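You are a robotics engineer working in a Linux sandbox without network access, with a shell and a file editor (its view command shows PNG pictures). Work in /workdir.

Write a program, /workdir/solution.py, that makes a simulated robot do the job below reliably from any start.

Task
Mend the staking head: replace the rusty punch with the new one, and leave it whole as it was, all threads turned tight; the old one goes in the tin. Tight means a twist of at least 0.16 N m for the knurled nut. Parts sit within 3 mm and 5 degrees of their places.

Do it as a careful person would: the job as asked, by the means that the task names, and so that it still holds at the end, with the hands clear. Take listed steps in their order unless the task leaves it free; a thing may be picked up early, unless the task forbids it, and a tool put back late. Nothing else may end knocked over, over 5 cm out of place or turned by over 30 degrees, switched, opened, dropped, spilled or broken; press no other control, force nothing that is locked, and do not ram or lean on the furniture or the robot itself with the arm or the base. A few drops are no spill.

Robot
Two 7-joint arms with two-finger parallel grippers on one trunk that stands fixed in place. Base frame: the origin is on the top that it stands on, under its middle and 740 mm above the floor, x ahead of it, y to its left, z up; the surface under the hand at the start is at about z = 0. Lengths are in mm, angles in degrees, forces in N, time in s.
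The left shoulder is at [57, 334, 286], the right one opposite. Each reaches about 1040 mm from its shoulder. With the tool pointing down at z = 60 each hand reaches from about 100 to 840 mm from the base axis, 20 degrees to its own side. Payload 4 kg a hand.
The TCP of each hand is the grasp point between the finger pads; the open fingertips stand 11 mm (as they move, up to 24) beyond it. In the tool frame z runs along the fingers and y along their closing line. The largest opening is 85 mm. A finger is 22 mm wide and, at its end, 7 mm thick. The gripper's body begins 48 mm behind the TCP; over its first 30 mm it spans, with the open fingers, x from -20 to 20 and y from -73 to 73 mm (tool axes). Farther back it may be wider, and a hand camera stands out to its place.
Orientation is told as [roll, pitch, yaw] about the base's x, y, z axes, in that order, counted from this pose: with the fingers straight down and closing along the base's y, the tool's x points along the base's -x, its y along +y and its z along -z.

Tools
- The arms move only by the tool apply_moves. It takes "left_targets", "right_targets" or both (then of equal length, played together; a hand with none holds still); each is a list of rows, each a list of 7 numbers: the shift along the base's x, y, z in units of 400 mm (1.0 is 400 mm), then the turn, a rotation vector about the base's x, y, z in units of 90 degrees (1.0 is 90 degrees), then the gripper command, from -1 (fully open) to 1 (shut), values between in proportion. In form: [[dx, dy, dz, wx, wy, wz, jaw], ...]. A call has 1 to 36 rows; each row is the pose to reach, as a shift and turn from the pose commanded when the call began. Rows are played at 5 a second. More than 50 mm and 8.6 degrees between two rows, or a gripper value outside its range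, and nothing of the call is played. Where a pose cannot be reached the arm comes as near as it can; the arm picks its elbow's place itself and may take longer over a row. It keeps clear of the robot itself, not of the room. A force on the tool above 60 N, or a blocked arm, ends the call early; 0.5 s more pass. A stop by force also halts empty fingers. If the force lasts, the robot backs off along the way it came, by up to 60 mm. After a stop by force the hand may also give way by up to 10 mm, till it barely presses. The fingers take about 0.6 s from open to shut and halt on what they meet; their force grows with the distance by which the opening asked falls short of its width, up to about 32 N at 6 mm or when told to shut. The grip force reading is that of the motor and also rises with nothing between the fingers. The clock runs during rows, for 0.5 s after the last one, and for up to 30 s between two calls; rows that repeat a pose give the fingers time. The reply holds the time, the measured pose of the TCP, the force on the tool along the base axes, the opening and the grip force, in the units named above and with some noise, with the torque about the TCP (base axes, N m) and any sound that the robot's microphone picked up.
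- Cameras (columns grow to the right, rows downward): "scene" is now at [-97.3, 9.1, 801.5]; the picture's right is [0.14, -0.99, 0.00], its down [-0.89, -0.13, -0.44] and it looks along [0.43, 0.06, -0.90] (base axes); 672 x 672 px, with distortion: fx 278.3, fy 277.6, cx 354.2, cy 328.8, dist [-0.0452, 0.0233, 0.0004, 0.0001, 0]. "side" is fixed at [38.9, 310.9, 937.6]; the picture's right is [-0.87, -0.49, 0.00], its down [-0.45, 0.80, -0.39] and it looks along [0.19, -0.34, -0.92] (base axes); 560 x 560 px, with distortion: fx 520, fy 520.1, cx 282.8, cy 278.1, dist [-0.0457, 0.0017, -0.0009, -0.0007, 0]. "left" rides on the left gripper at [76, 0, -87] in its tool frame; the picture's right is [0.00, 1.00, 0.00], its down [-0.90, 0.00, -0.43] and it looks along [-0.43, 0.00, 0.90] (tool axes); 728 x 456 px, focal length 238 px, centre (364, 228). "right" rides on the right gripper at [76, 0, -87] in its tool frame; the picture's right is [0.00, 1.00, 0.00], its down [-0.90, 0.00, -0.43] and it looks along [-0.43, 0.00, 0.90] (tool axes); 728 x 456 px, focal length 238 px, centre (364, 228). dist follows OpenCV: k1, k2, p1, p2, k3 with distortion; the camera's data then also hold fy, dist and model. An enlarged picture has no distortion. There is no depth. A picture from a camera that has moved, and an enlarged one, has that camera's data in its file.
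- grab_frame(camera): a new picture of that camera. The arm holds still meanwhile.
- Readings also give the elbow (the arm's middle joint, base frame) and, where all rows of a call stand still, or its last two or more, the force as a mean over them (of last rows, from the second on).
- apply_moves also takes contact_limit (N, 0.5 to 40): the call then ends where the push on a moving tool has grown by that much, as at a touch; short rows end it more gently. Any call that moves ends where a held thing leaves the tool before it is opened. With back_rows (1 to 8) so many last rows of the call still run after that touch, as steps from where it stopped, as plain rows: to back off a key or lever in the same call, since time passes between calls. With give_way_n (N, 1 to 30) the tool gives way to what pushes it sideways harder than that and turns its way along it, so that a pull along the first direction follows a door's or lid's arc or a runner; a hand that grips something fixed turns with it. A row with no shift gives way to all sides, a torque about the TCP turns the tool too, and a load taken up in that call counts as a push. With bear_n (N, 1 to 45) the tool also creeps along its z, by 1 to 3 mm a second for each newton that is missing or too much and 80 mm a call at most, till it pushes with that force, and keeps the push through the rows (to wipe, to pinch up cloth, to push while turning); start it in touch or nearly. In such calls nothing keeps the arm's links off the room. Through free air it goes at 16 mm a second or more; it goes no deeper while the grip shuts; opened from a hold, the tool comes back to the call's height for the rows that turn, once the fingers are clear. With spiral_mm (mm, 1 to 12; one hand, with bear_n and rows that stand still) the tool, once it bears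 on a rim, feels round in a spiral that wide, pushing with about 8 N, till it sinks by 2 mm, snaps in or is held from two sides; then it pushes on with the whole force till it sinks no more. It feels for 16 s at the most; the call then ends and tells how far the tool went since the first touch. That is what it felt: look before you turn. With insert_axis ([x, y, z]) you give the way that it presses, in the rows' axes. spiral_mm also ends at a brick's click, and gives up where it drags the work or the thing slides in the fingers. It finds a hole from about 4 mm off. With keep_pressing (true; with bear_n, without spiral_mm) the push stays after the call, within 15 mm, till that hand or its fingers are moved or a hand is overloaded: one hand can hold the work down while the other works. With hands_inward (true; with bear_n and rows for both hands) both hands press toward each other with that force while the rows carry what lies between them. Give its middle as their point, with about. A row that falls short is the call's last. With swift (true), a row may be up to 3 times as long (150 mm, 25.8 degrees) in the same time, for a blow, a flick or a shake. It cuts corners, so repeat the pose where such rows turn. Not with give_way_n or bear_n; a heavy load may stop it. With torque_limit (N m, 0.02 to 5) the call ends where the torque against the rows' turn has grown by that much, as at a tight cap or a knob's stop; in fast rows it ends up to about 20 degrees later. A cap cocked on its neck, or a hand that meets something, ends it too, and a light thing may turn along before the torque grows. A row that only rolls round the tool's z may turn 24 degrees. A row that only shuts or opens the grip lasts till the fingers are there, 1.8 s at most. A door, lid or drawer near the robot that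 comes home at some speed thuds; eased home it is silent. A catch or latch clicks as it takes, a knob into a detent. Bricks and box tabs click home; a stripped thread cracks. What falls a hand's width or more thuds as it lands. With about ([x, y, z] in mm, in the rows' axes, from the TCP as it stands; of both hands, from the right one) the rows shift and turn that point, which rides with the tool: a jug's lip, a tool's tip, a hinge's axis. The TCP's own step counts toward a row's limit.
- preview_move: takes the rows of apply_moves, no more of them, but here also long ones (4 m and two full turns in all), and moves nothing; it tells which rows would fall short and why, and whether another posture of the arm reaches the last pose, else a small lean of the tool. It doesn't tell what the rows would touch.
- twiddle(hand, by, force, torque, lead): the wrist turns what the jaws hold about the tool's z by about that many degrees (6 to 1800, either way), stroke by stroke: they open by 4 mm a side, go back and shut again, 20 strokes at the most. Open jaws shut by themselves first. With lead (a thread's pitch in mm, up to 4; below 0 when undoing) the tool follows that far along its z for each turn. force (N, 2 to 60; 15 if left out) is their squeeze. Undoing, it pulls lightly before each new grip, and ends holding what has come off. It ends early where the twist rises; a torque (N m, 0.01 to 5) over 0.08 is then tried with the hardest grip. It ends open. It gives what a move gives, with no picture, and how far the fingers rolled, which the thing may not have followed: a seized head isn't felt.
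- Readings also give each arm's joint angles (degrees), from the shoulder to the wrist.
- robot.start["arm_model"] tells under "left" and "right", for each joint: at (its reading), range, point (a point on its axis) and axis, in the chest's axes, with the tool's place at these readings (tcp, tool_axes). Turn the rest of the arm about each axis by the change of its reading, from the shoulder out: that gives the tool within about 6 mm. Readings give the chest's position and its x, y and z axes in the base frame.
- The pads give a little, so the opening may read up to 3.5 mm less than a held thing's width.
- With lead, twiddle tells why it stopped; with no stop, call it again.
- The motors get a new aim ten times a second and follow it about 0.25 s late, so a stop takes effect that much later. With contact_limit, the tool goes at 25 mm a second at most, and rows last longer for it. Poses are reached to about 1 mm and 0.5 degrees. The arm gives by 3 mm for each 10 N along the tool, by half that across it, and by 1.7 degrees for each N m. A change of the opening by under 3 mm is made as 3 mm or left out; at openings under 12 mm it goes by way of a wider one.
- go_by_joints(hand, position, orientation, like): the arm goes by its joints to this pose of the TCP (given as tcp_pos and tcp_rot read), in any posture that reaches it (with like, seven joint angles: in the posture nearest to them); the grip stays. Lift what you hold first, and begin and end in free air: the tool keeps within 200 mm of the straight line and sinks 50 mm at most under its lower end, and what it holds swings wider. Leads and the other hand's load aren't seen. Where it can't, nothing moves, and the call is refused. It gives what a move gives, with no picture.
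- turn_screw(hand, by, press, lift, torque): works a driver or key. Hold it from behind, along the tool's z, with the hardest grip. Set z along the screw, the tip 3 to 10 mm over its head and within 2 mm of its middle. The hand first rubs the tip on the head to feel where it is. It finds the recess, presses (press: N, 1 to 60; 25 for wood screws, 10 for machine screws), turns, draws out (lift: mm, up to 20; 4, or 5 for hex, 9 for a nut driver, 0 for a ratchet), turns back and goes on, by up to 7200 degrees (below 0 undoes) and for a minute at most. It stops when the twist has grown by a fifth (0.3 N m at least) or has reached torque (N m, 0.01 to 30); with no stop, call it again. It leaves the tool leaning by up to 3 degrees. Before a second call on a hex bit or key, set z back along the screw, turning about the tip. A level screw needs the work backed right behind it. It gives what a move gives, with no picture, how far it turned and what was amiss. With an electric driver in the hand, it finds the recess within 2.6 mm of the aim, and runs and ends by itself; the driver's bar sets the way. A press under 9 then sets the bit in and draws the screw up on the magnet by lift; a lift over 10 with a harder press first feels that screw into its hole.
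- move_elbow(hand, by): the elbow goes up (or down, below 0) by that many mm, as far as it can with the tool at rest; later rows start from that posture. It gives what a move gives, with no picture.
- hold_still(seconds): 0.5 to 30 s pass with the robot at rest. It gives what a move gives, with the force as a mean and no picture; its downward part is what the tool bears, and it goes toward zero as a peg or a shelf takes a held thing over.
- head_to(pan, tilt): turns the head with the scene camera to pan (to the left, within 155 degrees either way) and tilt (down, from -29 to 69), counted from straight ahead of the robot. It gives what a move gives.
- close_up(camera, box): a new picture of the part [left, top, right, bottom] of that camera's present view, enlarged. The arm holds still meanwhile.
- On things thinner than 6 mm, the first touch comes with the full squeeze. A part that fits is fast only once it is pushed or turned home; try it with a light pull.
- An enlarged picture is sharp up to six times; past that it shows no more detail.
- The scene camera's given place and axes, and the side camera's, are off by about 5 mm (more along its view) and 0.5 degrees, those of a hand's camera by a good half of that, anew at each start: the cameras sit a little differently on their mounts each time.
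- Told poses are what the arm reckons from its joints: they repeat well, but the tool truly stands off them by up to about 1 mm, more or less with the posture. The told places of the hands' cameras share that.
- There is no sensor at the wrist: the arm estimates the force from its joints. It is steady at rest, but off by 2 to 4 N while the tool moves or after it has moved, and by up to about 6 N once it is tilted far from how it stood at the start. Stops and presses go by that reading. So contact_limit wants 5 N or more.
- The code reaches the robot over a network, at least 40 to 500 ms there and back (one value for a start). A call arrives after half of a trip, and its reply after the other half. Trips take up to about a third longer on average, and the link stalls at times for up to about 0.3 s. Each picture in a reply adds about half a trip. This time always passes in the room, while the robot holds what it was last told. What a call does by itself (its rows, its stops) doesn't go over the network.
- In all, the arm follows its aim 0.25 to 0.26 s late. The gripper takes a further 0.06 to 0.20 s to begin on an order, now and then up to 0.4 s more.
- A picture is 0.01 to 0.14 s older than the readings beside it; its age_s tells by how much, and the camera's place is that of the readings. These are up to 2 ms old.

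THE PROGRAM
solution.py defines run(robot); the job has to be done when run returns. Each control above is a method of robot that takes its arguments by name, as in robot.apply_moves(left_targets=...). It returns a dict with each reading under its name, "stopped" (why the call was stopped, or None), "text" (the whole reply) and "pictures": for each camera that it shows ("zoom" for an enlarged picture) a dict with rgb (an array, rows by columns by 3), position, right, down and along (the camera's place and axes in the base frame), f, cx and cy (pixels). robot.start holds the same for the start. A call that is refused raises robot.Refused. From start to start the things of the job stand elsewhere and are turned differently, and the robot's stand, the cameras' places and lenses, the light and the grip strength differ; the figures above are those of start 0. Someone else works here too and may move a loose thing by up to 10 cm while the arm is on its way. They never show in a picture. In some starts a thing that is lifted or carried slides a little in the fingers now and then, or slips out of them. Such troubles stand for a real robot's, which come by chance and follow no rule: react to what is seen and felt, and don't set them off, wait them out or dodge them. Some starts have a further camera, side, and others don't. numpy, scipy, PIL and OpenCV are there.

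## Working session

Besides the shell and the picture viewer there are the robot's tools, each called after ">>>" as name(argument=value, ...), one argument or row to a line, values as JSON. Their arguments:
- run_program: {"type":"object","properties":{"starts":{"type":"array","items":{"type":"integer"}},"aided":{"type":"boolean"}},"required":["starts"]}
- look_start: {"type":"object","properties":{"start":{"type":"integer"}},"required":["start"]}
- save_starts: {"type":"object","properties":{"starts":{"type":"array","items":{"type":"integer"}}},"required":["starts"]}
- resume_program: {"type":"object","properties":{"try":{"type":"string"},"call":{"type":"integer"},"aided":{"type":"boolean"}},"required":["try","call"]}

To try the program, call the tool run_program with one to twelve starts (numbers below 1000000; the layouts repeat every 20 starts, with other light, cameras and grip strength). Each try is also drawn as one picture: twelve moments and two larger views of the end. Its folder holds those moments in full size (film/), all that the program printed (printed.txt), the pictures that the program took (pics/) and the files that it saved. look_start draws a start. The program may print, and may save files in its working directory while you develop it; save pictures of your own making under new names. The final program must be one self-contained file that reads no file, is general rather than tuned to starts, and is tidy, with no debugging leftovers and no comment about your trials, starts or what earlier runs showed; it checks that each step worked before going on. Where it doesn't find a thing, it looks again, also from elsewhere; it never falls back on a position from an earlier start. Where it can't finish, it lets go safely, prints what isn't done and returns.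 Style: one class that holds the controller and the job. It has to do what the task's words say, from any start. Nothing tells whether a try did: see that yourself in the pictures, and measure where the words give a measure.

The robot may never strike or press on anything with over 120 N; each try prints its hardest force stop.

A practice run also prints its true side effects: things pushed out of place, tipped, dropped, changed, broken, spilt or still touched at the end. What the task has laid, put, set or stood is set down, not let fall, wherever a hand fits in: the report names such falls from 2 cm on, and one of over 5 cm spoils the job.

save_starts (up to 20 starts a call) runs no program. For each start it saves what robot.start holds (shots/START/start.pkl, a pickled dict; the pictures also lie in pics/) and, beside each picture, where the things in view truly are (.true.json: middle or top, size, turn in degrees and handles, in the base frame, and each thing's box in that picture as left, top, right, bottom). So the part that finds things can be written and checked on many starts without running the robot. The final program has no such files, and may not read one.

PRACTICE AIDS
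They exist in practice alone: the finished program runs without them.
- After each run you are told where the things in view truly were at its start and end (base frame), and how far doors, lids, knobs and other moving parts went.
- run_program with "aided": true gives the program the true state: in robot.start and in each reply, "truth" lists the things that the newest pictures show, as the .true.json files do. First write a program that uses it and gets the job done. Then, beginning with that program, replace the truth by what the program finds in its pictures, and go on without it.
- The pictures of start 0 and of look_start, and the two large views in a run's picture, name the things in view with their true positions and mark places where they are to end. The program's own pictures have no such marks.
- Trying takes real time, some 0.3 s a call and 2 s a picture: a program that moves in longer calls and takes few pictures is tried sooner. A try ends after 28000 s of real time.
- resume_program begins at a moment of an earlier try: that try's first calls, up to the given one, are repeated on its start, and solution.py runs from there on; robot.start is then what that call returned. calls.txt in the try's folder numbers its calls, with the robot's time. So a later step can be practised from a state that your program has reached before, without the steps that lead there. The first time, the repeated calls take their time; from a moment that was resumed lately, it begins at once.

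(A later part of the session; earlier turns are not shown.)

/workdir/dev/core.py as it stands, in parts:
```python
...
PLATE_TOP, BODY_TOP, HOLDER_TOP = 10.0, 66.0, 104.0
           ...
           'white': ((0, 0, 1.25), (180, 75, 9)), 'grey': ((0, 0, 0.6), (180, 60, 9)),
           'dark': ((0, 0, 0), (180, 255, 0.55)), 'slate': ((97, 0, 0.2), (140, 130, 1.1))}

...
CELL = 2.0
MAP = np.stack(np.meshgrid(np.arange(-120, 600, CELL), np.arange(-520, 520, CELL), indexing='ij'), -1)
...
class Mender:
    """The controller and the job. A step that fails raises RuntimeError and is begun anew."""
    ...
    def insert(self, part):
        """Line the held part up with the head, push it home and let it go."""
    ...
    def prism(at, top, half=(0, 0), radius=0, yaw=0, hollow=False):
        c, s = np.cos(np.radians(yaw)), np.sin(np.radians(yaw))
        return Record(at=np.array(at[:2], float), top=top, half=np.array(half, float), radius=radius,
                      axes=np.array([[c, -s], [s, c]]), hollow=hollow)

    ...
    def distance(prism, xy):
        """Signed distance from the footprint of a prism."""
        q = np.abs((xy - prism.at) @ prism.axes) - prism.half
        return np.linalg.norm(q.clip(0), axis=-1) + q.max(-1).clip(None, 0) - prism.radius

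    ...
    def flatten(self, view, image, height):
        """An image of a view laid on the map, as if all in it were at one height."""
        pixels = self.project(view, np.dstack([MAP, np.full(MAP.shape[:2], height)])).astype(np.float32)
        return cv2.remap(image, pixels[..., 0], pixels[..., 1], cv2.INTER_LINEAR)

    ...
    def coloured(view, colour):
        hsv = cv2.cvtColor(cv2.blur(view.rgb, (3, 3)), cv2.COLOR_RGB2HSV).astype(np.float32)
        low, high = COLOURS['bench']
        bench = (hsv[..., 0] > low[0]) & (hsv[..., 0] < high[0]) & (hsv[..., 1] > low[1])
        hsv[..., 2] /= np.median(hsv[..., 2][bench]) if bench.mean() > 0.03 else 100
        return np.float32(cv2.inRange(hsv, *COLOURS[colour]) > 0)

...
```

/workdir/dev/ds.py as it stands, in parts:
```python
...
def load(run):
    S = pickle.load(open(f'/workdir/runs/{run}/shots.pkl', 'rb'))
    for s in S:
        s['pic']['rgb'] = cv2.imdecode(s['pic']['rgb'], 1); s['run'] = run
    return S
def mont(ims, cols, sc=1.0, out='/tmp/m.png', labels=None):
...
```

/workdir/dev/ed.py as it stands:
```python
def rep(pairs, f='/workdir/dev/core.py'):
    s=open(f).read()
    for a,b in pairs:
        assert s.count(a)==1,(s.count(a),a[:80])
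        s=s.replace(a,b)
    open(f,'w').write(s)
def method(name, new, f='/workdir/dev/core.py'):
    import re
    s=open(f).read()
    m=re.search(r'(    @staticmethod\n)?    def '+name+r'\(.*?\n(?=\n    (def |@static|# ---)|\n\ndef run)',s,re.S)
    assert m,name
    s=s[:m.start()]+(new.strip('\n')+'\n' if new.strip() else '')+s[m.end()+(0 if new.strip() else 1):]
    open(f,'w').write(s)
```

```bash
cd /workdir; sed -n 1100,1270p dev/core.py; cat dev/e8.py; cat dev/base.py
```

```text
        sight = CAMERA_AT[[0, 2]] - (half - corner, end - corner)
        grazing = np.arctan2(sight[1], sight[0]) + np.arccos(corner / np.linalg.norm(sight))
        x, z = half - corner + corner * np.cos(grazing), end - corner + corner * np.sin(grazing)
        lines = [((half, y + PAD.rubber, root + 1), (half, y + PAD.rubber, end - corner), 24),
                 ((half, y + PAD.thick, root + 1), (half, y + PAD.thick, end - corner), 24),
                 ((-half, y, root + 1), (-half, y, end - corner), 24),
                 ((half, y + PAD.rubber + 0.7, root), (half, y + PAD.thick - 0.7, root), 8),
                 ((x, y + 0.7, z), (x, y + PAD.thick - 0.7, z), 12),
                 ((corner - half, y, end), (half - corner, y, end), 8)]
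        arc = np.radians(np.linspace(10, 80, 8))
        points = np.vstack([np.linspace(a, b, count) for a, b, count in lines] + [
            np.c_[corner - half - corner * np.cos(arc), np.full(8, y), end - corner + corner * np.sin(arc)]])
        tangents = np.vstack([np.tile(np.subtract(b, a), (count, 1)) for a, b, count in lines] + [
            np.c_[np.sin(arc), np.zeros(8), np.cos(arc)]])
        return np.vstack([points, points * [1, -1, 1]]), np.vstack([tangents, tangents * [1, -1, 1]])

    # ------------------------------------------------------------------ fitting edges

    def fit(self, view, model, poses, directions, reach, freedom):
        """Search the poses, shifted along two directions, for the best fit of a model; return it and its quality."""
        def edges(_, pose):
            return self.model_edges(view, model, pose)

        self.find_edges(view)
        scale = view.f / np.linalg.norm(poses[0][0] + model.solids[-1][1] * UP - view.eye)
        step = max(reach / 14, 2 / scale)
        shifts = self.grid(directions, reach, 2 * int(reach / step) + 1)
        starts = []
        for pose in poses:
            points, tangents = edges(view, pose)
            if len(points) >= 20:
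                score = self.agreement(view, points, tangents, shifts, max(1.5, 0.6 * step * scale))
                starts.append((score.max(), (pose[0] + shifts[score.argmax()], pose[1])))
        fits = [(poses[0], 0.0)]
        shifts = self.grid(directions, min(2 * step, reach), 13)
        for _, pose in sorted(starts, key=lambda start: -start[0])[:3]:
            pose = (pose[0] + shifts[self.agreement(view, *edges(view, pose), shifts).argmax()], pose[1])
            pose = self.refine([view], edges, pose, freedom)
            fits.append((pose, self.agreement(view, *edges(view, pose))[0]))
        return max(fits, key=lambda fit: fit[1])

    @staticmethod
    def freedom(shifts, turns):
        """Motions of one standard deviation as rows of (shift in mm, turn in radians)."""
        return np.vstack([np.c_[shifts, np.zeros((len(shifts), 3))], np.c_[np.zeros((len(turns), 3)), turns]])

    @staticmethod
    def grid(directions, reach, count):
        steps = np.linspace(-reach, reach, count) if count > 1 else [0]
        return np.stack(np.meshgrid(*[steps] * len(directions)), -1).reshape(-1, len(directions)) @ np.array(directions)

    @staticmethod
    def find_edges(view):
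        """Add gradients to a view, and for each direction the distance to the nearest edge that runs so."""
        if view.near is not None:
            return
        image = cv2.GaussianBlur(np.sqrt(np.float32(view.rgb) + 6), (0, 0), 1.2)
        view.gx, view.gy = gx, gy = cv2.Sobel(image, cv2.CV_32F, 1, 0) / 8, cv2.Sobel(image, cv2.CV_32F, 0, 1) / 8
        view.noise = max(float(np.median(np.hypot(gx, gy).max(2))), 0.012)
        scaled = [np.int16(np.clip(gradient * 100 / view.noise, -2e4, 2e4)) for gradient in (gx, gy)]
        edge = cv2.Canny(*scaled, 250, 450, L2gradient=True) > 0
        heading = np.arctan2(2 * (gx * gy).sum(2), (gx ** 2 - gy ** 2).sum(2)) / (2 * np.pi) * EDGE_BINS
        view.near = np.stack([cv2.distanceTransform(
            np.uint8(~edge | (np.abs((heading - index + EDGE_BINS / 2) % EDGE_BINS - EDGE_BINS / 2) > 1.1)),
            cv2.DIST_L2, 3) for index in range(EDGE_BINS)])

    def normals(self, view, points, tangents):
        along = self.project(view, points + 0.01 * tangents) - self.project(view, points)
        return along[:, ::-1] * [-1, 1] / (np.linalg.norm(along, axis=1, keepdims=True) + 1e-12)

    def agreement(self, view, points, tangents, shifts=np.zeros((1, 3)), tolerance=1.5):
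        """For each shift, the share of the model's edge points that lie on an edge of the picture."""
        normals = self.normals(view, points, tangents)
        bins = np.round(np.arctan2(normals[:, 1], normals[:, 0]) / np.pi * EDGE_BINS).astype(int) % EDGE_BINS
        pixels = np.round(self.project(view, points + shifts[:, None])).astype(int)
        inner = pixels.clip(0, np.array(view.rgb.shape[1::-1]) - 1)
        near = view.near[bins, inner[..., 1], inner[..., 0]]
        return ((pixels == inner).all(2) * np.exp(-0.5 * (near / tolerance) ** 2)).sum(1) / max(len(points), 30)

    def refine(self, views, edges, pose, freedom):
        """Move a pose within its freedom till the model's edges lie on the picture's (Gauss-Newton)."""
        moved = np.zeros(len(freedom))
        for reach in (6, 4, 3, 2, 2, 2):
            matrix, pull = np.eye(len(freedom)), -moved
            for view in views:
                points, tangents = edges(view, pose)
                if len(points) < 5:
                    continue
                normals = self.normals(view, points, tangents)
                offsets, weights = self.edge_offsets(view, points, normals, reach)
                local = (points - view.eye) @ view.axes.T
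                slopes = np.c_[normals, -(normals * local[:, :2]).sum(1) / local[:, 2]] * view.f / local[:, 2:] @ view.axes
                jacobian = np.c_[slopes, np.cross(points - pose[0], slopes)] @ freedom.T
                weighted = jacobian.T * weights / (1 + (2 * offsets / reach) ** 2) / 4
                matrix, pull = matrix + weighted @ jacobian, pull + weighted @ offsets
            step = np.linalg.solve(matrix, pull)
            moved = moved + step
            motion = step @ freedom
            pose = (pose[0] + motion[:3], Rotation.from_rotvec(motion[3:]).as_matrix() @ pose[1])
        return pose

    def edge_offsets(self, view, points, normals, reach):
        """For each point, the pixels along its normal to the best edge, and the weight of that edge."""
        steps = np.arange(-reach - 1, reach + 1.01, 0.5)
        at = np.float32(self.project(view, points)[:, None] + steps[:, None] * normals[:, None])
        gx, gy = (cv2.remap(gradient, at[..., 0], at[..., 1], cv2.INTER_CUBIC) for gradient in (view.gx, view.gy))
        across = np.linalg.norm(gx * normals[:, None, :1] + gy * normals[:, None, 1:], axis=2)
        along = np.linalg.norm(gy * normals[:, None, :1] - gx * normals[:, None, 1:], axis=2)[:, 1:-1]
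        before, peak, after = across[:, :-2], across[:, 1:-1], across[:, 2:]
        merit = ((peak >= before) & (peak > after) & (peak > 2 * along)) * peak ** 2 / (peak ** 2 + (6 * view.noise) ** 2)
        merit = merit * np.exp(-0.5 * (steps[1:-1] / reach) ** 2)
        best = np.arange(len(points)), merit.argmax(1)
        curve = np.minimum(before[best] - 2 * peak[best] + after[best], -1e-9)
        return steps[1:-1][best[1]] + 0.25 * (before[best] - after[best]) / curve * (merit[best] > 0), merit[best]

    def model_edges(self, view, model, pose):
        """Points and tangents of the rings and silhouettes of a model that a view shows."""
        solids = [(shape, (pose[0] + height * pose[1][:, 2], pose[1])) for shape, height in model.solids]
        points, tangents = [], []
        for shape, (origin, axes) in solids:
            local, along = self.outline(SHAPES[shape], (view.eye - origin) @ axes)
            points.append(origin + local @ axes.T)
            tangents.append(along @ axes.T)
        points, tangents = np.vstack(points), np.vstack(tangents)
        shown = ~self.hidden(view, points, solids + model.others) & (points[:, 2] > model.floor)
        return points[shown], tangents[shown]

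    @staticmethod
    def outline(shape, eye):
        points, tangents = [], []
        for height, radius, shows in np.vstack([shape.outer, shape.bore]):
            if shows:
                angles = np.linspace(0, 2 * np.pi, int(np.clip(9 * radius, 12, 72)), endpoint=False)
                points.append(np.c_[radius * np.cos(angles), radius * np.sin(angles), np.full(len(angles), height)])
                tangents.append(np.c_[-np.sin(angles), np.cos(angles), np.zeros(len(angles))])
        for (z0, r0, _), (z1, r1, _) in zip(shape.outer, shape.outer[1:]):
            cosine = (r0 + (r1 - r0) * (eye[2] - z0) / (z1 - z0)) / np.hypot(*eye[:2]) if z1 - z0 >= 2 else 1
            if abs(cosine) < 1:
                count = int(np.clip((z1 - z0) / 0.7, 2, 30))
                for angle in np.arctan2(eye[1], eye[0]) + np.array([-1, 1]) * np.arccos(cosine):
                    low, high = (np.array([r * np.cos(angle), r * np.sin(angle), z]) for z, r in ((z0, r0), (z1, r1)))
                    points.append(low + np.outer((np.arange(count) + 0.5) / count, high - low))
                    tangents.append(np.tile(high - low, (count, 1)))
        return np.vstack(points), np.vstack(tangents)

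    def hidden(self, view, points, solids):
        """Which points are out of the picture, behind a solid or behind the fingers."""
        pixels = self.project(view, points)
        hidden = ((pixels < 3) | (pixels > np.array(view.rgb.shape[1::-1]) - 4)).any(1)
        toward = (view.eye - points) / np.linalg.norm(view.eye - points, axis=1, keepdims=True)
        samples = points[:, None] + (0.3 * 1.13 ** np.arange(50))[:, None] * toward[:, None]
        for name, (origin, axes) in solids:
            local, shape, skin = (samples - origin) @ axes, SHAPES[name], 0.12
            height, radius = local[..., 2], np.hypot(local[..., 0], local[..., 1])
            outer = np.minimum(*(np.interp(height + shift, *shape.outer.T[:2], left=0, right=0) for shift in (-skin, skin)))
            bore = np.interp(height, *shape.bore.T[:2], left=-1, right=-1)
            hidden |= ((radius < outer - skin) & (radius > bore + skin)).any(1)
        eye, local = (view.eye - view.tool[0]) @ view.tool[1], (points - view.tool[0]) @ view.tool[1]
        z, y = self.tip(view.width), view.width / 2
        for box in (((-11, y + 0.3, z - 38), (11, y + 7, z)), ((-7, y + 6, z - 38), (7, y + 13, z - 7)),
                    ((-19, y + 1, -70), (19, 70, z - 44)), ((-32, -40, -120), (32, 40, -62))):
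            for side in ([1, 1, 1], [1, -1, 1]):
                crossings = (np.array(box)[:, None] - local * side) / ((eye - local) * side + 1e-9)
                hidden |= crossings.min(0).max(1).clip(0) < crossings.max(0).min(1)
        return hidden


def run(robot):
    Mender(robot).run()
def run(robot):
    b=B(robot); h='left'; b.show=lambda *a:None
    def st(tag):
        r=b.last
        t=b.truth(robot.grab_frame(camera='left'))
        print(tag,r[h+'_tcp_pos'][2],r[h+'_tcp_rot'][2],'Fz',r[h+'_contact_force'][2],'Tz',r[h+'_ft_torque'][2],(r['stopped'] or '')[-25:],r.get('fingers rolled',''),r.get('heard',''),[(v['centre'][2],v['yaw']) for k,v in t.items() if k in('knurled nut','staking head')])
    def turn(d,**k):
        b.move(h,r=rpy([0,0,d])*b.cmd[h][1],hold=2,**k)
    b.move(h,[136.3,-117.2,127]); b.move(h,w=0,hold=3); st('grip')
    b.rel(h,[0,0,2.5],hold=3); st('pull')
    for k in range(4):
        turn(2.5); st('undo')
    b.rel(h,[0,0,1.5],hold=3); st('pull')
    b.rel(h,[0,0,-4],hold=3); st('back')
    turn(-100); st('do')
    for k in range(6):
        turn(80 if k==0 else 6); st('undo')
    b.rel(h,[0,0,3],hold=3); st('pull')
import numpy as np, cv2, pickle
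from scipy.spatial.transform import Rotation as Rot

R0 = np.diag([-1.0, 1.0, -1.0])
def rpy(r):
    return Rot.from_euler('xyz', r, degrees=True)

class B:
    def __init__(self, robot):
        self.robot = robot
        self.last = robot.start
        self.cmd = {}
        self.jaw = {}
        self.n = 0
        self.log = []
        for h in ('left', 'right'):
            self.sync(h)
            w = self.last[h + '_grip_width']
            self.jaw[h] = 1.0 if self.last[h + '_grasp_force'] > 5 else self.j(w)
    def j(self, w):
        return float(np.clip(1 - 2 * w / 85.0, -1, 1))
    def pos(self, h): return np.array(self.last[h + '_tcp_pos'], float)
    def rot(self, h): return rpy(self.last[h + '_tcp_rot'])
    def sync(self, h): self.cmd[h] = (self.pos(h), self.rot(h))
    def call(self, name, **kw):
        r = getattr(self.robot, name)(**kw)
        self.n += 1
        if 'left_tcp_pos' in r: self.last = r
        self.log.append((name, {k: v for k, v in kw.items() if 'targets' not in k}, {k: v for k, v in r.items()}))
        return r
    def show(self, h, tag=''):
        r = self.last
        extra = [l for l in r['text'].split('\n') if not l.startswith(('left_', 'right_', 'chest', 'head pan', 'clock'))]
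        print(self.n, tag, 't', r['clock'], 'p', r[h + '_tcp_pos'], 'r', r[h + '_tcp_rot'], 'cmd', np.round(self.cmd[h][0], 1), 'F', r[h + '_contact_force'], 'T', r[h + '_ft_torque'], 'w', r[h + '_grip_width'], 'g', r[h + '_grasp_force'], 'J', r[h + '_joint angles'], 'stop', r['stopped'], extra)
    def move(self, h, p=None, r=None, w=None, step=40.0, hold=0, tag='', **kw):
        p0, r0 = self.cmd[h]
        p = p0 if p is None else np.array(p, float)
        r = r0 if r is None else (r if isinstance(r, Rot) else rpy(r))
        if w is not None: self.jaw[h] = self.j(w)
        dv = (r * r0.inv()).as_rotvec(degrees=True)
        n = int(max(1, np.ceil(np.linalg.norm(p - p0) / step), np.ceil(np.linalg.norm(dv) / 8.0)))
        if n + hold > 36:
            self.move(h, (p + p0) / 2, Rot.from_rotvec(dv / 2, degrees=True) * r0, None, step, 0, tag, **kw)
            if self.last['stopped']: return self.last
            return self.move(h, p, r, None, step, hold, tag, **kw)
        rows = [list((p - p0) * k / n / 400) + list(dv * k / n / 90) + [self.jaw[h]] for k in range(1, n + 1)]
        rows += [rows[-1]] * hold
        res = self.call('apply_moves', **{h + '_targets': [[float(x) for x in q] for q in rows]}, **kw)
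        self.cmd[h] = (p, r)
        self.show(h, tag)
        if res['stopped'] or 'bear_n' in kw or 'give_way_n' in kw: self.sync(h)
        return res
    def rel(self, h, d, **kw):
        return self.move(h, self.cmd[h][0] + np.array(d, float), **kw)
    def truth(self, r=None):
        return {t['name']: t for t in (r or self.last).get('truth', []) if 'centre' in t}
    def ptruth(self, r):
        for k, t in self.truth(r).items():
            if 'hose' in k or 'leaflet' in k: continue
            print('    ', t)
    def zoom(self, cam, pic, P, half):
        d = np.array(P, float) - pic['position']
        z = d @ pic['along']
        u, v = pic['cx'] + pic['f'] * (d @ pic['right']) / z, pic['cy'] + pic['f'] * (d @ pic['down']) / z
        H, W = pic['rgb'].shape[:2]
        hx, hy = half * W / H, half
        u = np.clip(u, hx, W - hx); v = np.clip(v, hy, H - hy)
        return self.call('close_up', camera=cam, box=[float(u - hx), float(v - hy), float(u + hx), float(v + hy)])
```

```bash
cd /workdir; cat runs/010_start4/dev.log | cut -c1-220 | sed -n 1,140p; ls runs/010_start4
```

```text
0 t0 r ===== find the head, the tin and the new punch
2 t5 r apply_moves [380.0, -469.8, 379.8, 156.4, 0.1] w 85.1 F [1.3, -0.3, 0.0] J7 3.9   
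3 t5 l preview hort: row 7, 8 (row 7: joint 6, 7 at its end (1 is at the shoulder); short by 34.0 mm and 115.0 degrees; another posture of the arm reaches the last pose)
4 t5 l preview hort: row 7, 8 (row 7: joint 6, 7 at its end (1 is at the shoulder); short by 42.0 mm and 117.0 degrees; another posture of the arm reaches the last pose)
5 t7 l apply_moves [452.9, -81.8, 340.6, 0.0, -0.2] w 85.1 F [1.1, 1.3, 0.1] J7 135.3   
6 t14 l go_by_joints [379.9, 470.0, 380.2, -156.4, -0.3] w 85.1 F [2.2, 0.7, 1.0] J7 2.0 {'position': [380.0, 470.0, 380.0], 'orientation': [0, 0, -156.37719547071384]}  
7 t15 r head_to [380.2, -469.7, 379.7, 156.3, 0.1] w 85.1 F [1.3, -0.4, 0.2] J7 3.8 {'pan': 0, 'tilt': 69}  
10 t21 r apply_moves [219.5, -61.5, 234.8, -59.8, -0.3] w 85.1 F [0.3, -0.2, 1.2] J7 60.5   
11 t22 r apply_moves [220.2, -60.9, 236.0, -60.0, 0.1] w 85.1 F [0.6, -0.1, 0.8] J7 60.3   
12 t23 r apply_moves [220.1, -61.5, 235.2, -60.0, 0.0] w 85.1 F [0.5, 0.0, 0.8] J7 60.3   
14 t25 r apply_moves [220.2, -61.5, 235.2, -60.0, 0.1] w 40.5 F [0.6, 0.0, 0.8] J7 60.3   
16 t26 r apply_moves [220.2, -61.5, 235.2, -60.0, 0.1] w 13.6 F [0.6, -0.1, 0.7] J7 60.3   
17 t26 r mount [ 0.  -2.5  4.5] q 0.92
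19 t30 r apply_moves [141.9, -122.6, 204.3, -120.1, 0.3] w 13.6 F [0.7, -1.5, 0.5] J7 -7.5   
20 t32 r apply_moves [141.3, -123.1, 204.4, -120.1, -0.3] w 70.4 F [1.2, -1.4, 0.6] J7 -6.9   
21 t32 r   fit v5 ['cap'] n 4 reach 28 at [136.4, -116.6, 66.7] axis [-0.0, -0.0, 1.0] moved [-5.2, 6.1, 0.7] q 0.87 0.3s
21 t32 r layout [ 136. -117.    0.] 60 [197. 129.] [ 199. -271.]
21 t32 r ===== take off the guard cap
23 t36 r apply_moves [379.6, -470.3, 379.6, 156.4, 0.2] w 70.4 F [0.6, 0.0, 0.0] J7 5.0   
25 t42 l apply_moves [219.8, -59.1, 235.0, 60.0, 0.4] w 85.1 F [1.1, 0.9, 2.2] J7 37.6   
26 t42 l apply_moves [219.8, -57.3, 234.3, 60.1, 0.1] w 85.1 F [0.0, 1.2, 1.2] J7 37.3   
27 t43 l apply_moves [219.8, -57.4, 234.4, 60.1, 0.1] w 85.1 F [0.1, 1.2, 1.1] J7 37.3   
29 t45 l apply_moves [220.5, -57.3, 234.7, 60.1, -0.2] w 39.6 F [-0.2, 0.3, 0.6] J7 37.2   
31 t47 l apply_moves [220.5, -57.3, 234.6, 60.1, -0.2] w 13.6 F [-0.3, 0.5, 0.9] J7 37.2   
32 t47 l mount [ 0.7  0.4 -0.8] q 0.93
34 t50 l apply_moves [135.7, -116.5, 223.5, 105.1, -0.1] w 13.6 F [0.2, 1.8, 0.4] J7 -17.0   
35 t51 l apply_moves [137.0, -116.3, 223.8, 105.0, 0.2] w 70.8 F [-0.5, 0.8, 1.4] J7 -16.8   
36 t51 l   fit v9 ['cap'] n 4 reach 16 at [136.8, -116.9, 65.9] axis [-0.0, -0.0, 1.0] moved [0.4, -0.3, -0.1] q 0.94 0.3s
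37 t53 l apply_moves [136.9, -117.6, 223.4, 105.0, 0.2] w 70.8 F [0.3, 0.7, 0.7] J7 -16.8   
38 t58 l apply_moves [136.9, -116.8, 130.2, 105.0, -0.3] w 70.8 F [1.6, 0.5, 2.4] J7 -20.4 {'contact_limit': 8}  
39 t60 l apply_moves [136.2, -116.9, 130.5, 105.0, -0.3] w 44.9 F [0.9, 1.5, 4.8] J7 -20.3   
40 t65 l apply_moves [137.0, -116.7, 214.4, 105.0, -0.2] w 44.9 F [0.9, 0.2, -1.0] J7 -17.0 {'contact_limit': 25}  ['heard: pop']
42 t68 l apply_moves [219.6, -19.2, 229.1, 119.9, -0.2] w 44.9 F [1.4, 0.3, -0.5] J7 -12.9   
43 t70 l apply_moves [219.0, -20.3, 89.0, 119.8, -0.1] w 44.9 F [1.1, 0.3, 1.7] J7 -19.9   
44 t70 l   fit v10 ['cap'] n 1 reach 0.3 at [219.8, -20.7, 24.7] axis [-0.0, 0.0, 1.0] moved [0.1, -0.1, 0.2] q 0.83 0.1s
44 t70 l   fit v10 ['cap'] n 13 reach 12 at [219.8, -20.7, 24.6] axis [-0.0, 0.0, 1.0] moved [0.1, -0.1, 0.1] q 0.83 0.3s
44 t70 l hold guard cap [ 0.6 -0.  64.1] pitch -0.3  [219.0, -20.0, 67.0]
45 t71 l apply_moves [220.6, -19.8, 84.4, 120.3, -0.6] w 44.9 F [0.6, -0.3, 1.1] J7 -19.8   
46 t74 l apply_moves [220.0, -19.6, 64.6, 119.6, -0.3] w 44.9 F [1.5, 0.8, 3.1] J7 -21.3 {'contact_limit': 6} stopped in row 14 (left hand): the force on the tool changed by as muc 
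47 t76 l apply_moves [220.0, -19.6, 64.5, 119.6, -0.3] w 70.8 F [1.3, 0.6, 3.2] J7 -21.3   
48 t77 l apply_moves [219.5, -20.2, 158.1, 119.6, -0.2] w 70.8 F [0.1, 0.0, 0.5] J7 -15.6   
49 t77 l   fit v11 ['cap'] n 1 reach 8 at [221.2, -19.7, -0.1] axis [-0.0, 0.0, 1.0] moved [1.1, 0.1, -0.1] q 0.86 0.2s
49 t77 l ===== take off the knurled nut
51 t80 l apply_moves [137.0, -116.7, 206.4, 104.9, -0.1] w 70.8 F [1.6, 1.7, 1.2] J7 -17.4   
52 t81 l apply_moves [137.1, -117.0, 207.2, 105.0, 0.0] w 49.7 F [1.5, 0.2, 1.1] J7 -17.4   
53 t81 l   fit v12 ['holder', 'punch', 'collar'] n 1 reach 8 at [136.8, -117.6, 0.6] axis [0.0, 0.0, 1.0] moved [0.0, -0.7, 0.6] q 0.64 0.2s
53 t81 l   fit v12 ['nut'] n 9 reach 0.5 at [136.8, -117.7, 98.4] axis [-0.0, -0.0, 1.0] moved [-0.0, -0.0, 0.8] q 0.94 0.1s
54 t83 l apply_moves [136.8, -117.7, 208.1, 105.3, 0.1] w 49.7 F [1.4, 1.3, 0.9] J7 -17.4   
55 t88 l apply_moves [136.8, -117.6, 123.0, 105.3, 0.1] w 49.7 F [2.1, 0.4, 0.8] J7 -20.7 {'contact_limit': 8}  
56 t150 l twiddle [136.5, -117.4, 127.1, -75.2, -0.1] w 45.3 F [0.5, 0.0, 1.2] J7 -168.2 {'by': -1800, 'force': 30, 'torque': 0.6, 'lead': -1.5}  ['fingers rolled: -720.0']
57 t222 l twiddle [136.4, -116.0, 129.5, -75.4, 0.2] w 44.9 F [1.6, 0.2, 1.5] J7 -166.3 {'by': -1800, 'force': 30, 'torque': 0.6, 'lead': -1.5}  ['fingers rolled: -720.0']
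58 t284 l twiddle [135.7, -116.6, 132.6, -76.1, 0.0] w 44.9 F [1.5, 0.5, 0.6] J7 -166.4 {'by': -1800, 'force': 30, 'torque': 0.6, 'lead': -1.5}  ['fingers rolled: -540.0']
59 t329 l twiddle [135.8, -117.2, 134.4, 116.3, -0.1] w 44.9 F [1.6, 0.8, 0.0] J7 -26.0 {'by': -1800, 'force': 30, 'torque': 0.6, 'lead': -1.5} the twist at the wrist rose to the torque asked for ['fingers rolled: -192.0
60 t330 l apply_moves [135.6, -117.1, 188.9, 116.3, -0.1] w 49.9 F [0.3, -0.2, 0.6] J7 -24.6   
62 t332 l apply_moves [137.5, -118.0, 208.7, 104.9, -0.1] w 49.9 F [1.1, 0.2, -0.5] J7 -13.9   
63 t333 l apply_moves [136.1, -117.9, 208.1, 104.9, -0.2] w 49.9 F [1.3, 0.3, 0.3] J7 -14.2   
64 t333 l   fit v13 ['holder', 'punch', 'collar'] n 1 reach 8 at [136.4, -117.3, 1.2] axis [0.0, 0.0, 1.0] moved [-0.5, 0.3, 1.2] q 0.52 0.2s
64 t333 l   fit v13 ['nut'] n 9 reach 0.5 at [136.3, -117.2, 102.8] axis [-0.0, -0.0, 1.0] moved [-0.1, 0.1, 4.6] q 0.93 0.1s
65 t334 l apply_moves [136.1, -116.6, 208.2, 105.0, 0.3] w 49.9 F [1.0, -0.1, 1.7] J7 -14.0   
66 t339 l apply_moves [137.1, -118.2, 128.8, 105.0, -0.2] w 49.9 F [1.9, 1.3, 2.8] J7 -16.5 {'contact_limit': 8}  
67 t377 l twiddle [135.3, -116.5, 129.8, 150.0, -0.6] w 45.3 F [0.8, 0.0, 1.4] J7 -54.1 {'by': -1800, 'force': 30, 'torque': 0.6, 'lead': -1.5} the twist at the wrist rose to the torque asked for ['fingers rolled: -186.0
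68 t378 l apply_moves [134.7, -116.0, 189.9, 150.0, -0.5] w 49.9 F [0.6, 1.0, 0.9] J7 -53.5   
70 t381 l apply_moves [136.0, -118.2, 211.8, 104.9, -0.1] w 49.9 F [0.0, 1.6, 0.9] J7 -13.7   
71 t382 l apply_moves [137.1, -116.7, 212.7, 105.1, -0.2] w 49.9 F [0.9, 2.1, 0.2] J7 -13.7   
72 t382 l   fit v14 ['holder', 'punch', 'collar'] n 1 reach 8 at [136.1, -117.2, 1.1] axis [0.0, 0.0, 1.0] moved [-0.2, 0.1, 1.1] q 0.57 0.2s
72 t382 l   fit v14 ['nut'] n 9 reach 0.5 at [136.1, -117.4, 103.3] axis [-0.0, -0.0, 1.0] moved [-0.0, -0.1, 5.2] q 0.94 0.1s
73 t383 l apply_moves [136.0, -117.3, 212.7, 105.0, 0.3] w 49.9 F [1.5, 1.8, 0.8] J7 -13.8   
74 t388 l apply_moves [135.8, -117.6, 129.0, 105.0, -0.3] w 49.9 F [1.6, 1.4, 2.4] J7 -15.7 {'contact_limit': 8}  
75 t456 l twiddle [137.2, -121.7, 132.2, -75.6, -0.3] w 45.3 F [1.1, 0.6, 1.3] J7 -166.8 {'by': -1800, 'force': 30, 'torque': 0.6, 'lead': -1.5}  ['fingers rolled: -540.0']
76 t518 l twiddle [137.0, -121.4, 135.5, -76.0, -0.4] w 45.3 F [-0.1, 1.1, 0.5] J7 -166.7 {'by': -1800, 'force': 30, 'torque': 0.6, 'lead': -1.5}  ['fingers rolled: -540.0']
77 t603 l twiddle [136.0, -115.2, 138.1, -116.0, 0.3] w 44.9 F [0.3, -0.7, 0.1] J7 -135.0 {'by': -1800, 'force': 30, 'torque': 0.6, 'lead': -1.5} the twist at the wrist rose to the torque asked for ['fingers rolled: -649
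78 t604 l apply_moves [135.8, -115.7, 189.2, -116.1, 0.3] w 49.9 F [1.5, 2.5, 0.0] J7 -136.4   
80 t610 l apply_moves [136.8, -117.4, 213.5, 105.2, 0.0] w 49.9 F [0.1, 0.0, -0.9] J7 -13.1   
81 t610 l apply_moves [135.4, -117.2, 213.4, 104.7, 0.0] w 49.9 F [1.3, -0.1, 0.5] J7 -12.9   
82 t610 l   fit v15 ['holder', 'punch', 'collar'] n 1 reach 8 at [136.7, -116.0, 1.2] axis [0.0, 0.0, 1.0] moved [0.5, 1.3, 1.2] q 0.54 0.2s
82 t610 l   fit v15 ['nut'] n 9 reach 0.5 at [136.6, -115.9, 102.9] axis [-0.0, -0.0, 1.0] moved [-0.1, 0.0, 4.8] q 0.93 0.1s
83 t612 l apply_moves [136.9, -115.6, 212.8, 105.3, 0.0] w 49.9 F [1.4, 0.3, 1.3] J7 -13.1   
84 t617 l apply_moves [136.3, -116.3, 128.2, 104.8, -0.1] w 49.9 F [0.0, 1.2, 2.8] J7 -14.9 {'contact_limit': 8}  
85 t654 l twiddle [135.0, -116.3, 130.7, -105.4, 0.1] w 45.3 F [2.0, -0.1, 0.8] J7 -141.1 {'by': -1800, 'force': 30, 'torque': 0.6, 'lead': -1.5} the twist at the wrist rose to the torque asked for ['fingers rolled: -319
86 t656 l apply_moves [135.4, -116.0, 189.0, -105.4, 0.0] w 49.9 F [0.2, 0.4, -0.7] J7 -143.4   
88 t661 l apply_moves [136.3, -116.2, 213.1, 104.9, 0.0] w 49.9 F [1.9, 1.6, 1.8] J7 -10.5   
89 t662 l apply_moves [136.5, -116.3, 212.9, 105.0, -0.2] w 49.9 F [2.2, 1.0, 2.4] J7 -10.1   
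90 t662 l   fit v16 ['holder', 'punch', 'collar'] n 1 reach 8 at [136.0, -116.1, 1.1] axis [0.0, 0.0, 1.0] moved [-0.7, -0.1, 1.1] q 0.53 0.2s
90 t662 l   fit v16 ['nut'] n 9 reach 0.5 at [135.9, -116.1, 103.0] axis [-0.0, -0.0, 1.0] moved [-0.0, -0.0, 4.9] q 0.92 0.2s
91 t663 l apply_moves [136.5, -115.9, 212.9, 105.0, 0.3] w 49.9 F [2.8, 0.7, 1.1] J7 -10.0   
92 t668 l apply_moves [135.7, -116.2, 128.4, 105.0, -0.1] w 49.9 F [1.7, 1.2, 2.2] J7 -12.6 {'contact_limit': 8}  
93 t707 l twiddle [135.4, -115.9, 130.0, -105.1, 0.1] w 45.3 F [0.2, 0.9, 1.4] J7 -139.3 {'by': -1800, 'force': 30, 'torque': 0.6, 'lead': -1.5} the twist at the wrist rose to the torque asked for ['fingers rolled: -319.
94 t708 l apply_moves [135.5, -115.1, 189.4, -105.1, 0.0] w 49.9 F [1.4, 0.1, 0.0] J7 -142.0   
94 t708 l ===== take the hands away
96 t713 l apply_moves [380.1, 469.8, 379.3, -156.3, 0.0] w 49.9 F [1.6, 0.2, 2.2] J7 -35.8   
calls.txt
dev.log
film
film.png
pics
printed.txt
solution.py
views.pkl
```

View /workdir/start0/pics/000_scene.png

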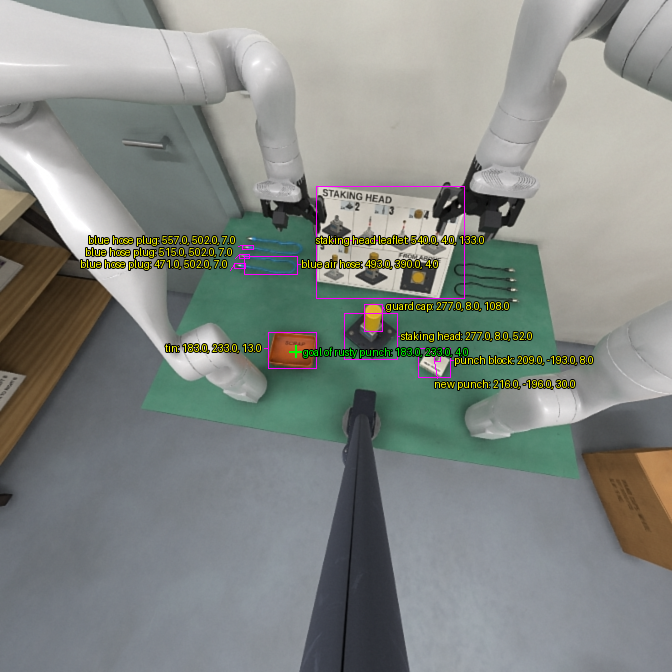

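```bash
cd /workdir; cat dev/t9.py; ls shots/3 shots/3/pics; cat runs/010_start4/calls.txt | sed -n 1,12p
```

```text
# offline test of layout finding
from core import *; from ds import *
import json
class R: pass
def mk(d): return Record(rgb=np.ascontiguousarray(d['rgb']),f=d['f'],centre=np.array([d['cx'],d['cy']])-.5,eye=np.array(d['position'],float),tool=None,near=None,axes=np.array([d['right'],d['down'],d['along']],float))
ims=[]
for run in ['007_start1','007_start2','007_start4']:
    S=load(run); s=[s for s in S if s['tag']=='scenez'][0]; r=R(); r.start=pickle.load(open('../shots/1/start.pkl','rb'))
    m=Mender(r); v=mk(s['pic']); m.find_head(v); m.tin=m.find_tin(v); m.block=m.find_block(v); m.map_bench(v)
    T=s['truth']; print(m.head,m.head_yaw,T['staking head']['centre'],T['staking head']['yaw']%90,m.tin.at,T.get('tin',{}).get('centre'),m.block.at,T['new punch']['centre'])
    im=m.flatten(v,v.rgb,0); im[m.leaflet==0]//=2; im[(m.free>40)&(m.free<44)]=255
    for p in m.obstacles(): im[np.abs(m.distance(p,MAP))<1]=(255,0,255)
    m.hand='left'
    for c,sp in m.spots(): im[np.linalg.norm(MAP-sp,axis=2)<5]=(255,0,0)
    ims.append(np.ascontiguousarray(im[::-1,::-1]))
mont(ims,3)
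shots/3:
pics
start.pkl

shots/3/pics:
000_left.json
000_left.png
000_left.true.json
000_right.json
000_right.png
000_right.true.json
000_scene.json
000_scene.png
000_scene.true.json
000_side.json
000_side.png
000_side.true.json
1 0.1 s preview_move
2 5.4 s apply_moves
3 5.5 s preview_move
4 5.6 s preview_move
5 6.7 s apply_moves
6 14.2 s go_by_joints
7 15.4 s head_to
8 15.5 s close_up
9 16.2 s preview_move
10 21.2 s apply_moves
11 22.0 s apply_moves
12 23.1 s apply_moves
```

```bash
cd /workdir/dev; cat > /tmp/p1.py <<'EOF'
import sys; sys.path.insert(0,'/workdir/dev')
from ed import *
method('find_head', '''
    def find_head(self, view):
        """Place the head roughly by its dark square plate with bench round it; tell whether it is in view."""
        plate = self.flatten(view, self.coloured(view, 'slate'), PLATE_TOP) * (np.linalg.norm(MAP, axis=2) > 70)
        bench = self.flatten(view, self.coloured(view, 'bench'), PLATE_TOP)
        span = np.arange(-110, 111, CELL)
        offsets = np.stack(np.meshgrid(span, span, indexing='ij'), -1)
        found = []
        for yaw in range(0, 90, 5):
            edge = self.distance(self.prism((0, 0), 0, (60, 60), yaw=yaw), offsets)
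            score = self.mean_over(np.float32(plate), (-20 < edge) & (edge < 0)) * self.mean_over(bench, (0 < edge) & (edge < 20))
            found.append((score.max(), MAP[np.unravel_index(score.argmax(), score.shape)], yaw))
        score, at, yaw = max(found, key=lambda entry: entry[0])
        self.dbg = score
        if score > 0.3:
            self.head, self.head_yaw = np.r_[at, 0.0], yaw
        return score > 0.3
''')
method('ring_mean', '''
    @staticmethod
    def mean_over(layer, pattern):
        return cv2.filter2D(np.float32(layer), -1, np.float32(pattern) / pattern.sum())

    def ring_mean(self, layer, inner, outer):
        span = np.arange(-int(outer / CELL), int(outer / CELL) + 1) * CELL
        radius = np.hypot(*np.meshgrid(span, span))
        return self.mean_over(layer, (radius >= inner) & (radius <= outer))
''')
EOF
python3 /tmp/p1.py; cat > t10.py <<'EOF'
from core import *; from ds import *
import json,time
class R: pass
def mk(d): return Record(rgb=np.ascontiguousarray(d['rgb']),f=d['f'],centre=np.array([d['cx'],d['cy']])-.5,eye=np.array(d['position'],float),tool=None,near=None,axes=np.array([d['right'],d['down'],d['along']],float))
r=R(); r.start=pickle.load(open('../shots/1/start.pkl','rb'))
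for run in ['007_start1','007_start2','007_start4']:
    S=load(run)
    for s in S:
        if not s['tag'].startswith('scene'): continue
        m=Mender(r); v=mk(s['pic']); t=time.time(); ok=m.find_head(v); T=s['truth']
        print(run,s['tag'],ok,round(m.dbg,2),m.head,m.head_yaw,T['staking head']['centre'],T['staking head']['yaw']%90,round(time.time()-t,2))
for k in range(20):
    r.start=pickle.load(open(f'../shots/{k}/start.pkl','rb')); m=Mender(r); v=mk(r.start['pictures']['scene']); ok=m.find_head(v)
    T=json.load(open(f'../shots/{k}/pics/000_scene.true.json')); T=T if isinstance(T,list) else T.get('things',T)
    T={t['name']:t for t in T}
    h=T.get('staking head',{})
    print(k,ok,round(m.dbg,2),m.head,m.head_yaw,h.get('centre'),h.get('yaw',0)%90)
EOF
python3 t10.py
```

```text
007_start1 scene True 0.43 [218.  16.   0.] 45 [227.0, 15.0, 52.0] 47.0 0.36
007_start1 scenez True 0.56 [216.  16.   0.] 45 [227.0, 15.0, 52.0] 47.0 0.36
007_start1 scenez True 0.72 [214.  16.   0.] 45 [227.0, 15.0, 52.0] 47.0 0.36
007_start2 scene True 0.42 [214.  74.   0.] 0 [213.0, 82.0, 52.0] 7.0 0.36
007_start2 scenez True 0.56 [210.  74.   0.] 5 [213.0, 82.0, 52.0] 7.0 0.36
007_start2 scenez True 0.69 [210.  74.   0.] 5 [213.0, 82.0, 52.0] 7.0 0.37
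007_start4 scene True 0.47 [ 146. -124.    0.] 60 [136.0, -117.0, 52.0] 59.0 0.37
007_start4 scenez True 0.61 [ 144. -124.    0.] 60 [136.0, -117.0, 52.0] 59.0 0.39
007_start4 scenez True 0.77 [ 144. -124.    0.] 60 [136.0, -117.0, 52.0] 59.0 0.38
0 True 0.34 [280.  14.   0.] 60 [277.0, 8.0, 52.0] 56.0
1 True 0.47 [220.  16.   0.] 45 [227.0, 15.0, 52.0] 47.0
2 True 0.42 [212.  72.   0.] 0 [213.0, 82.0, 52.0] 7.0
3 True 0.55 [236.  72.   0.] 10 [230.0, 73.0, 52.0] 10.0
4 True 0.47 [ 144. -126.    0.] 60 [136.0, -117.0, 52.0] 59.0
5 True 0.58 [178.  -2.   0.] 65 [173.0, 0.0, 52.0] 66.0
6 False 0.23 None None [267.0, -14.0, 52.0] 84.0
7 True 0.63 [174.  60.   0.] 25 [178.0, 57.0, 52.0] 27.0
8 False 0.27 None None [271.0, -3.0, 52.0] 52.0
9 True 0.47 [160. -68.   0.] 10 [158.0, -65.0, 52.0] 7.0
10 False 0.26 None None [168.0, -67.0, 52.0] 34.0
11 True 0.59 [186.  86.   0.] 20 [181.0, 89.0, 52.0] 20.0
12 True 0.42 [-120.  514.    0.] 0 [292.0, 16.0, 52.0] 81.0
13 True 0.53 [298. -50.   0.] 10 [304.0, -54.0, 52.0] 11.0
14 True 0.45 [270.  36.   0.] 55 [265.0, 37.0, 52.0] 54.0
15 True 0.43 [258. -10.   0.] 0 [241.0, -3.0, 52.0] 87.0
16 True 0.43 [146. 112.   0.] 40 [141.0, 111.0, 52.0] 40.0
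17 True 0.36 [300.  20.   0.] 15 [291.0, 19.0, 52.0] 17.0
18 False 0.11 None None [287.0, -96.0, 52.0] 34.0
19 True 0.51 [176. -34.   0.] 65 [182.0, -22.0, 52.0] 66.0
```

```bash
cd /workdir/dev; cat > t11.py <<'EOF'
from core import *; from ds import *
import json,time
class R: pass
def mk(d): return Record(rgb=np.ascontiguousarray(d['rgb']),f=d['f'],centre=np.array([d['cx'],d['cy']])-.5,eye=np.array(d['position'],float),tool=None,near=None,axes=np.array([d['right'],d['down'],d['along']],float))
r=R(); ims=[]
for k in (0,6,8,10,12,17,18,2):
    r.start=pickle.load(open(f'../shots/{k}/start.pkl','rb')); m=Mender(r); v=mk(r.start['pictures']['scene'])
    T=json.load(open(f'../shots/{k}/pics/000_scene.true.json')); T=T if isinstance(T,list) else T.get('things',T)
    T={t['name']:t for t in T}; c=T['staking head']['centre']
    i,j=np.round((np.array(c[:2])-MAP[0,0])/CELL).astype(int)
    im=m.flatten(v,v.rgb,10); mk_=np.dstack([m.flatten(v,m.coloured(v,c_),10) for c_ in ('slate','bench','yellow')])*255
    cut=lambda a: np.ascontiguousarray(np.uint8(a[i-60:i+60,j-60:j+60][::-1,::-1]))
    ims+= [cut(im),cut(mk_)]
mont(ims,4,2.2)
EOF
python3 t11.py
```

```text
(no output)
```

View /tmp/m.png

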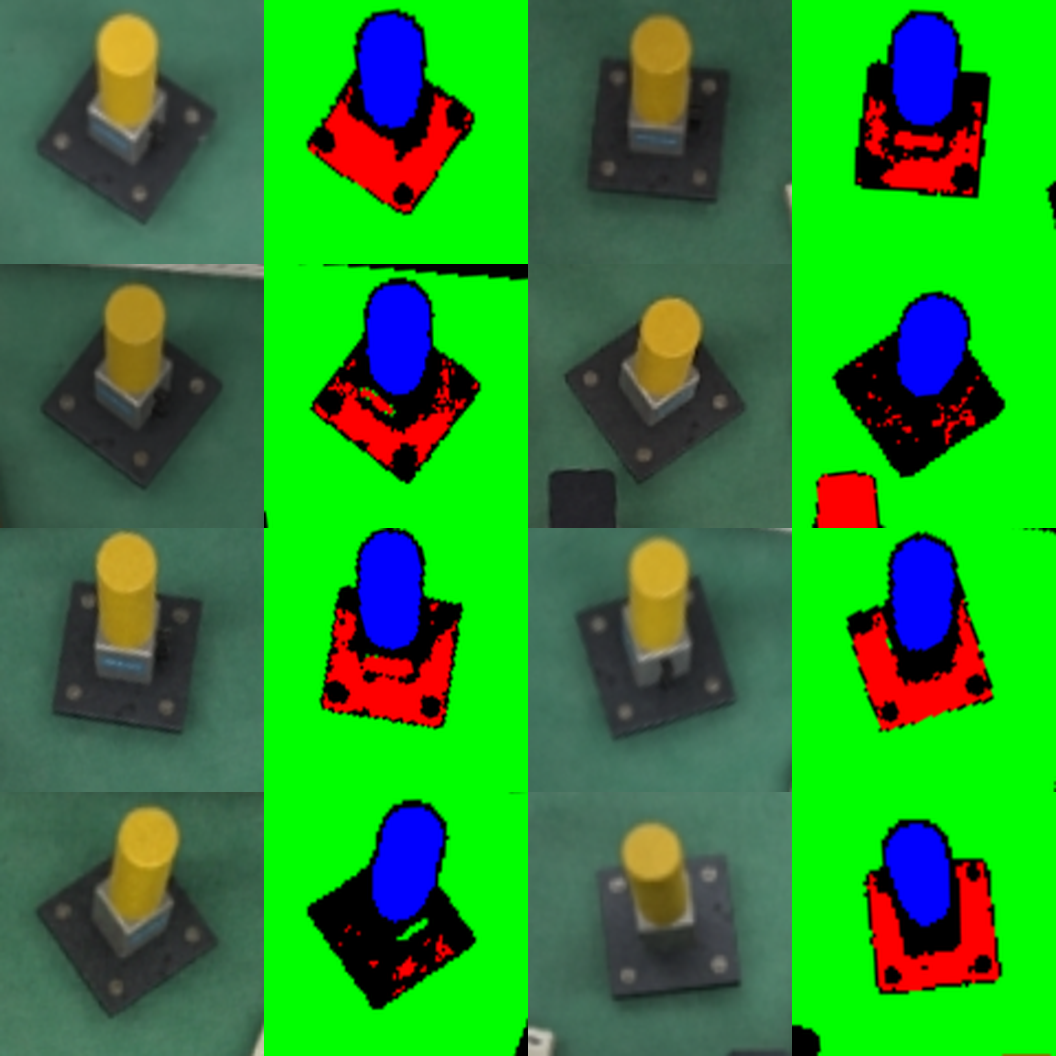

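```bash
cd /workdir/dev; cat > /tmp/p1.py <<'EOF'
import sys; sys.path.insert(0,'/workdir/dev')
from ed import *
rep([("'slate': ((97, 0, 0.2), (140, 130, 1.1))}", "'slate': ((0, 0, 0.1), (180, 110, 1.15))}")])
method('find_head', '''
    def find_head(self, view):
        """Place the head roughly by its dark square plate with bench round it; tell whether it is in view."""
        bench = self.flatten(view, self.coloured(view, 'bench'), PLATE_TOP)
        plate = self.flatten(view, self.coloured(view, 'slate'), PLATE_TOP) * (1 - bench)
        plate[np.linalg.norm(MAP, axis=2) < 70] = 0
        span = np.arange(-110, 111, CELL)
        offsets = np.stack(np.meshgrid(span, span, indexing='ij'), -1)
        found = []
        for yaw in range(0, 90, 5):
            edge = self.distance(self.prism((0, 0), 0, (60, 60), yaw=yaw), offsets)
            score = self.mean_over(plate, np.abs(edge + 8) < 8) * self.mean_over(bench, np.abs(edge - 8) < 8)
            found.append((score.max(), MAP[np.unravel_index(score.argmax(), score.shape)], yaw))
        score, at, yaw = max(found, key=lambda entry: entry[0])
        self.dbg = score
        if score > 0.4:
            self.head, self.head_yaw = np.r_[at, 0.0], yaw
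        return score > 0.4
''')
rep([("np.float32(pattern) / pattern.sum())", "np.float32(pattern) / pattern.sum(), borderType=cv2.BORDER_CONSTANT)")])
EOF
python3 /tmp/p1.py; python3 t10.py
```

```text
007_start1 scene True 0.55 [216.  16.   0.] 50 [227.0, 15.0, 52.0] 47.0 0.34
007_start1 scenez True 0.63 [214.  16.   0.] 45 [227.0, 15.0, 52.0] 47.0 0.36
007_start1 scenez True 0.87 [214.  16.   0.] 45 [227.0, 15.0, 52.0] 47.0 0.36
007_start2 scene True 0.61 [212.  74.   0.] 5 [213.0, 82.0, 52.0] 7.0 0.34
007_start2 scenez True 0.67 [208.  74.   0.] 5 [213.0, 82.0, 52.0] 7.0 0.35
007_start2 scenez True 0.83 [208.  74.   0.] 5 [213.0, 82.0, 52.0] 7.0 0.32
007_start4 scene True 0.65 [ 144. -124.    0.] 60 [136.0, -117.0, 52.0] 59.0 0.35
007_start4 scenez True 0.73 [ 144. -124.    0.] 60 [136.0, -117.0, 52.0] 59.0 0.35
007_start4 scenez True 0.95 [ 144. -124.    0.] 60 [136.0, -117.0, 52.0] 59.0 0.34
0 True 0.57 [278.  12.   0.] 55 [277.0, 8.0, 52.0] 56.0
1 True 0.55 [218.  16.   0.] 45 [227.0, 15.0, 52.0] 47.0
2 True 0.6 [212.  72.   0.] 5 [213.0, 82.0, 52.0] 7.0
3 True 0.65 [236.  72.   0.] 10 [230.0, 73.0, 52.0] 10.0
4 True 0.64 [ 144. -124.    0.] 60 [136.0, -117.0, 52.0] 59.0
5 True 0.62 [178.  -4.   0.] 65 [173.0, 0.0, 52.0] 66.0
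6 True 0.6 [270. -14.   0.] 85 [267.0, -14.0, 52.0] 84.0
7 True 0.65 [174.  60.   0.] 30 [178.0, 57.0, 52.0] 27.0
8 True 0.57 [272.  -4.   0.] 55 [271.0, -3.0, 52.0] 52.0
9 True 0.52 [160. -68.   0.] 10 [158.0, -65.0, 52.0] 7.0
10 True 0.61 [172. -66.   0.] 35 [168.0, -67.0, 52.0] 34.0
11 True 0.66 [184.  86.   0.] 20 [181.0, 89.0, 52.0] 20.0
12 True 0.63 [296.  18.   0.] 80 [292.0, 16.0, 52.0] 81.0
13 True 0.59 [298. -50.   0.] 10 [304.0, -54.0, 52.0] 11.0
14 True 0.5 [270.  36.   0.] 55 [265.0, 37.0, 52.0] 54.0
15 True 0.69 [258. -10.   0.] 0 [241.0, -3.0, 52.0] 87.0
16 True 0.63 [144. 112.   0.] 40 [141.0, 111.0, 52.0] 40.0
17 True 0.53 [298.  22.   0.] 20 [291.0, 19.0, 52.0] 17.0
18 True 0.54 [288. -94.   0.] 35 [287.0, -96.0, 52.0] 34.0
19 True 0.59 [178. -32.   0.] 65 [182.0, -22.0, 52.0] 66.0
```

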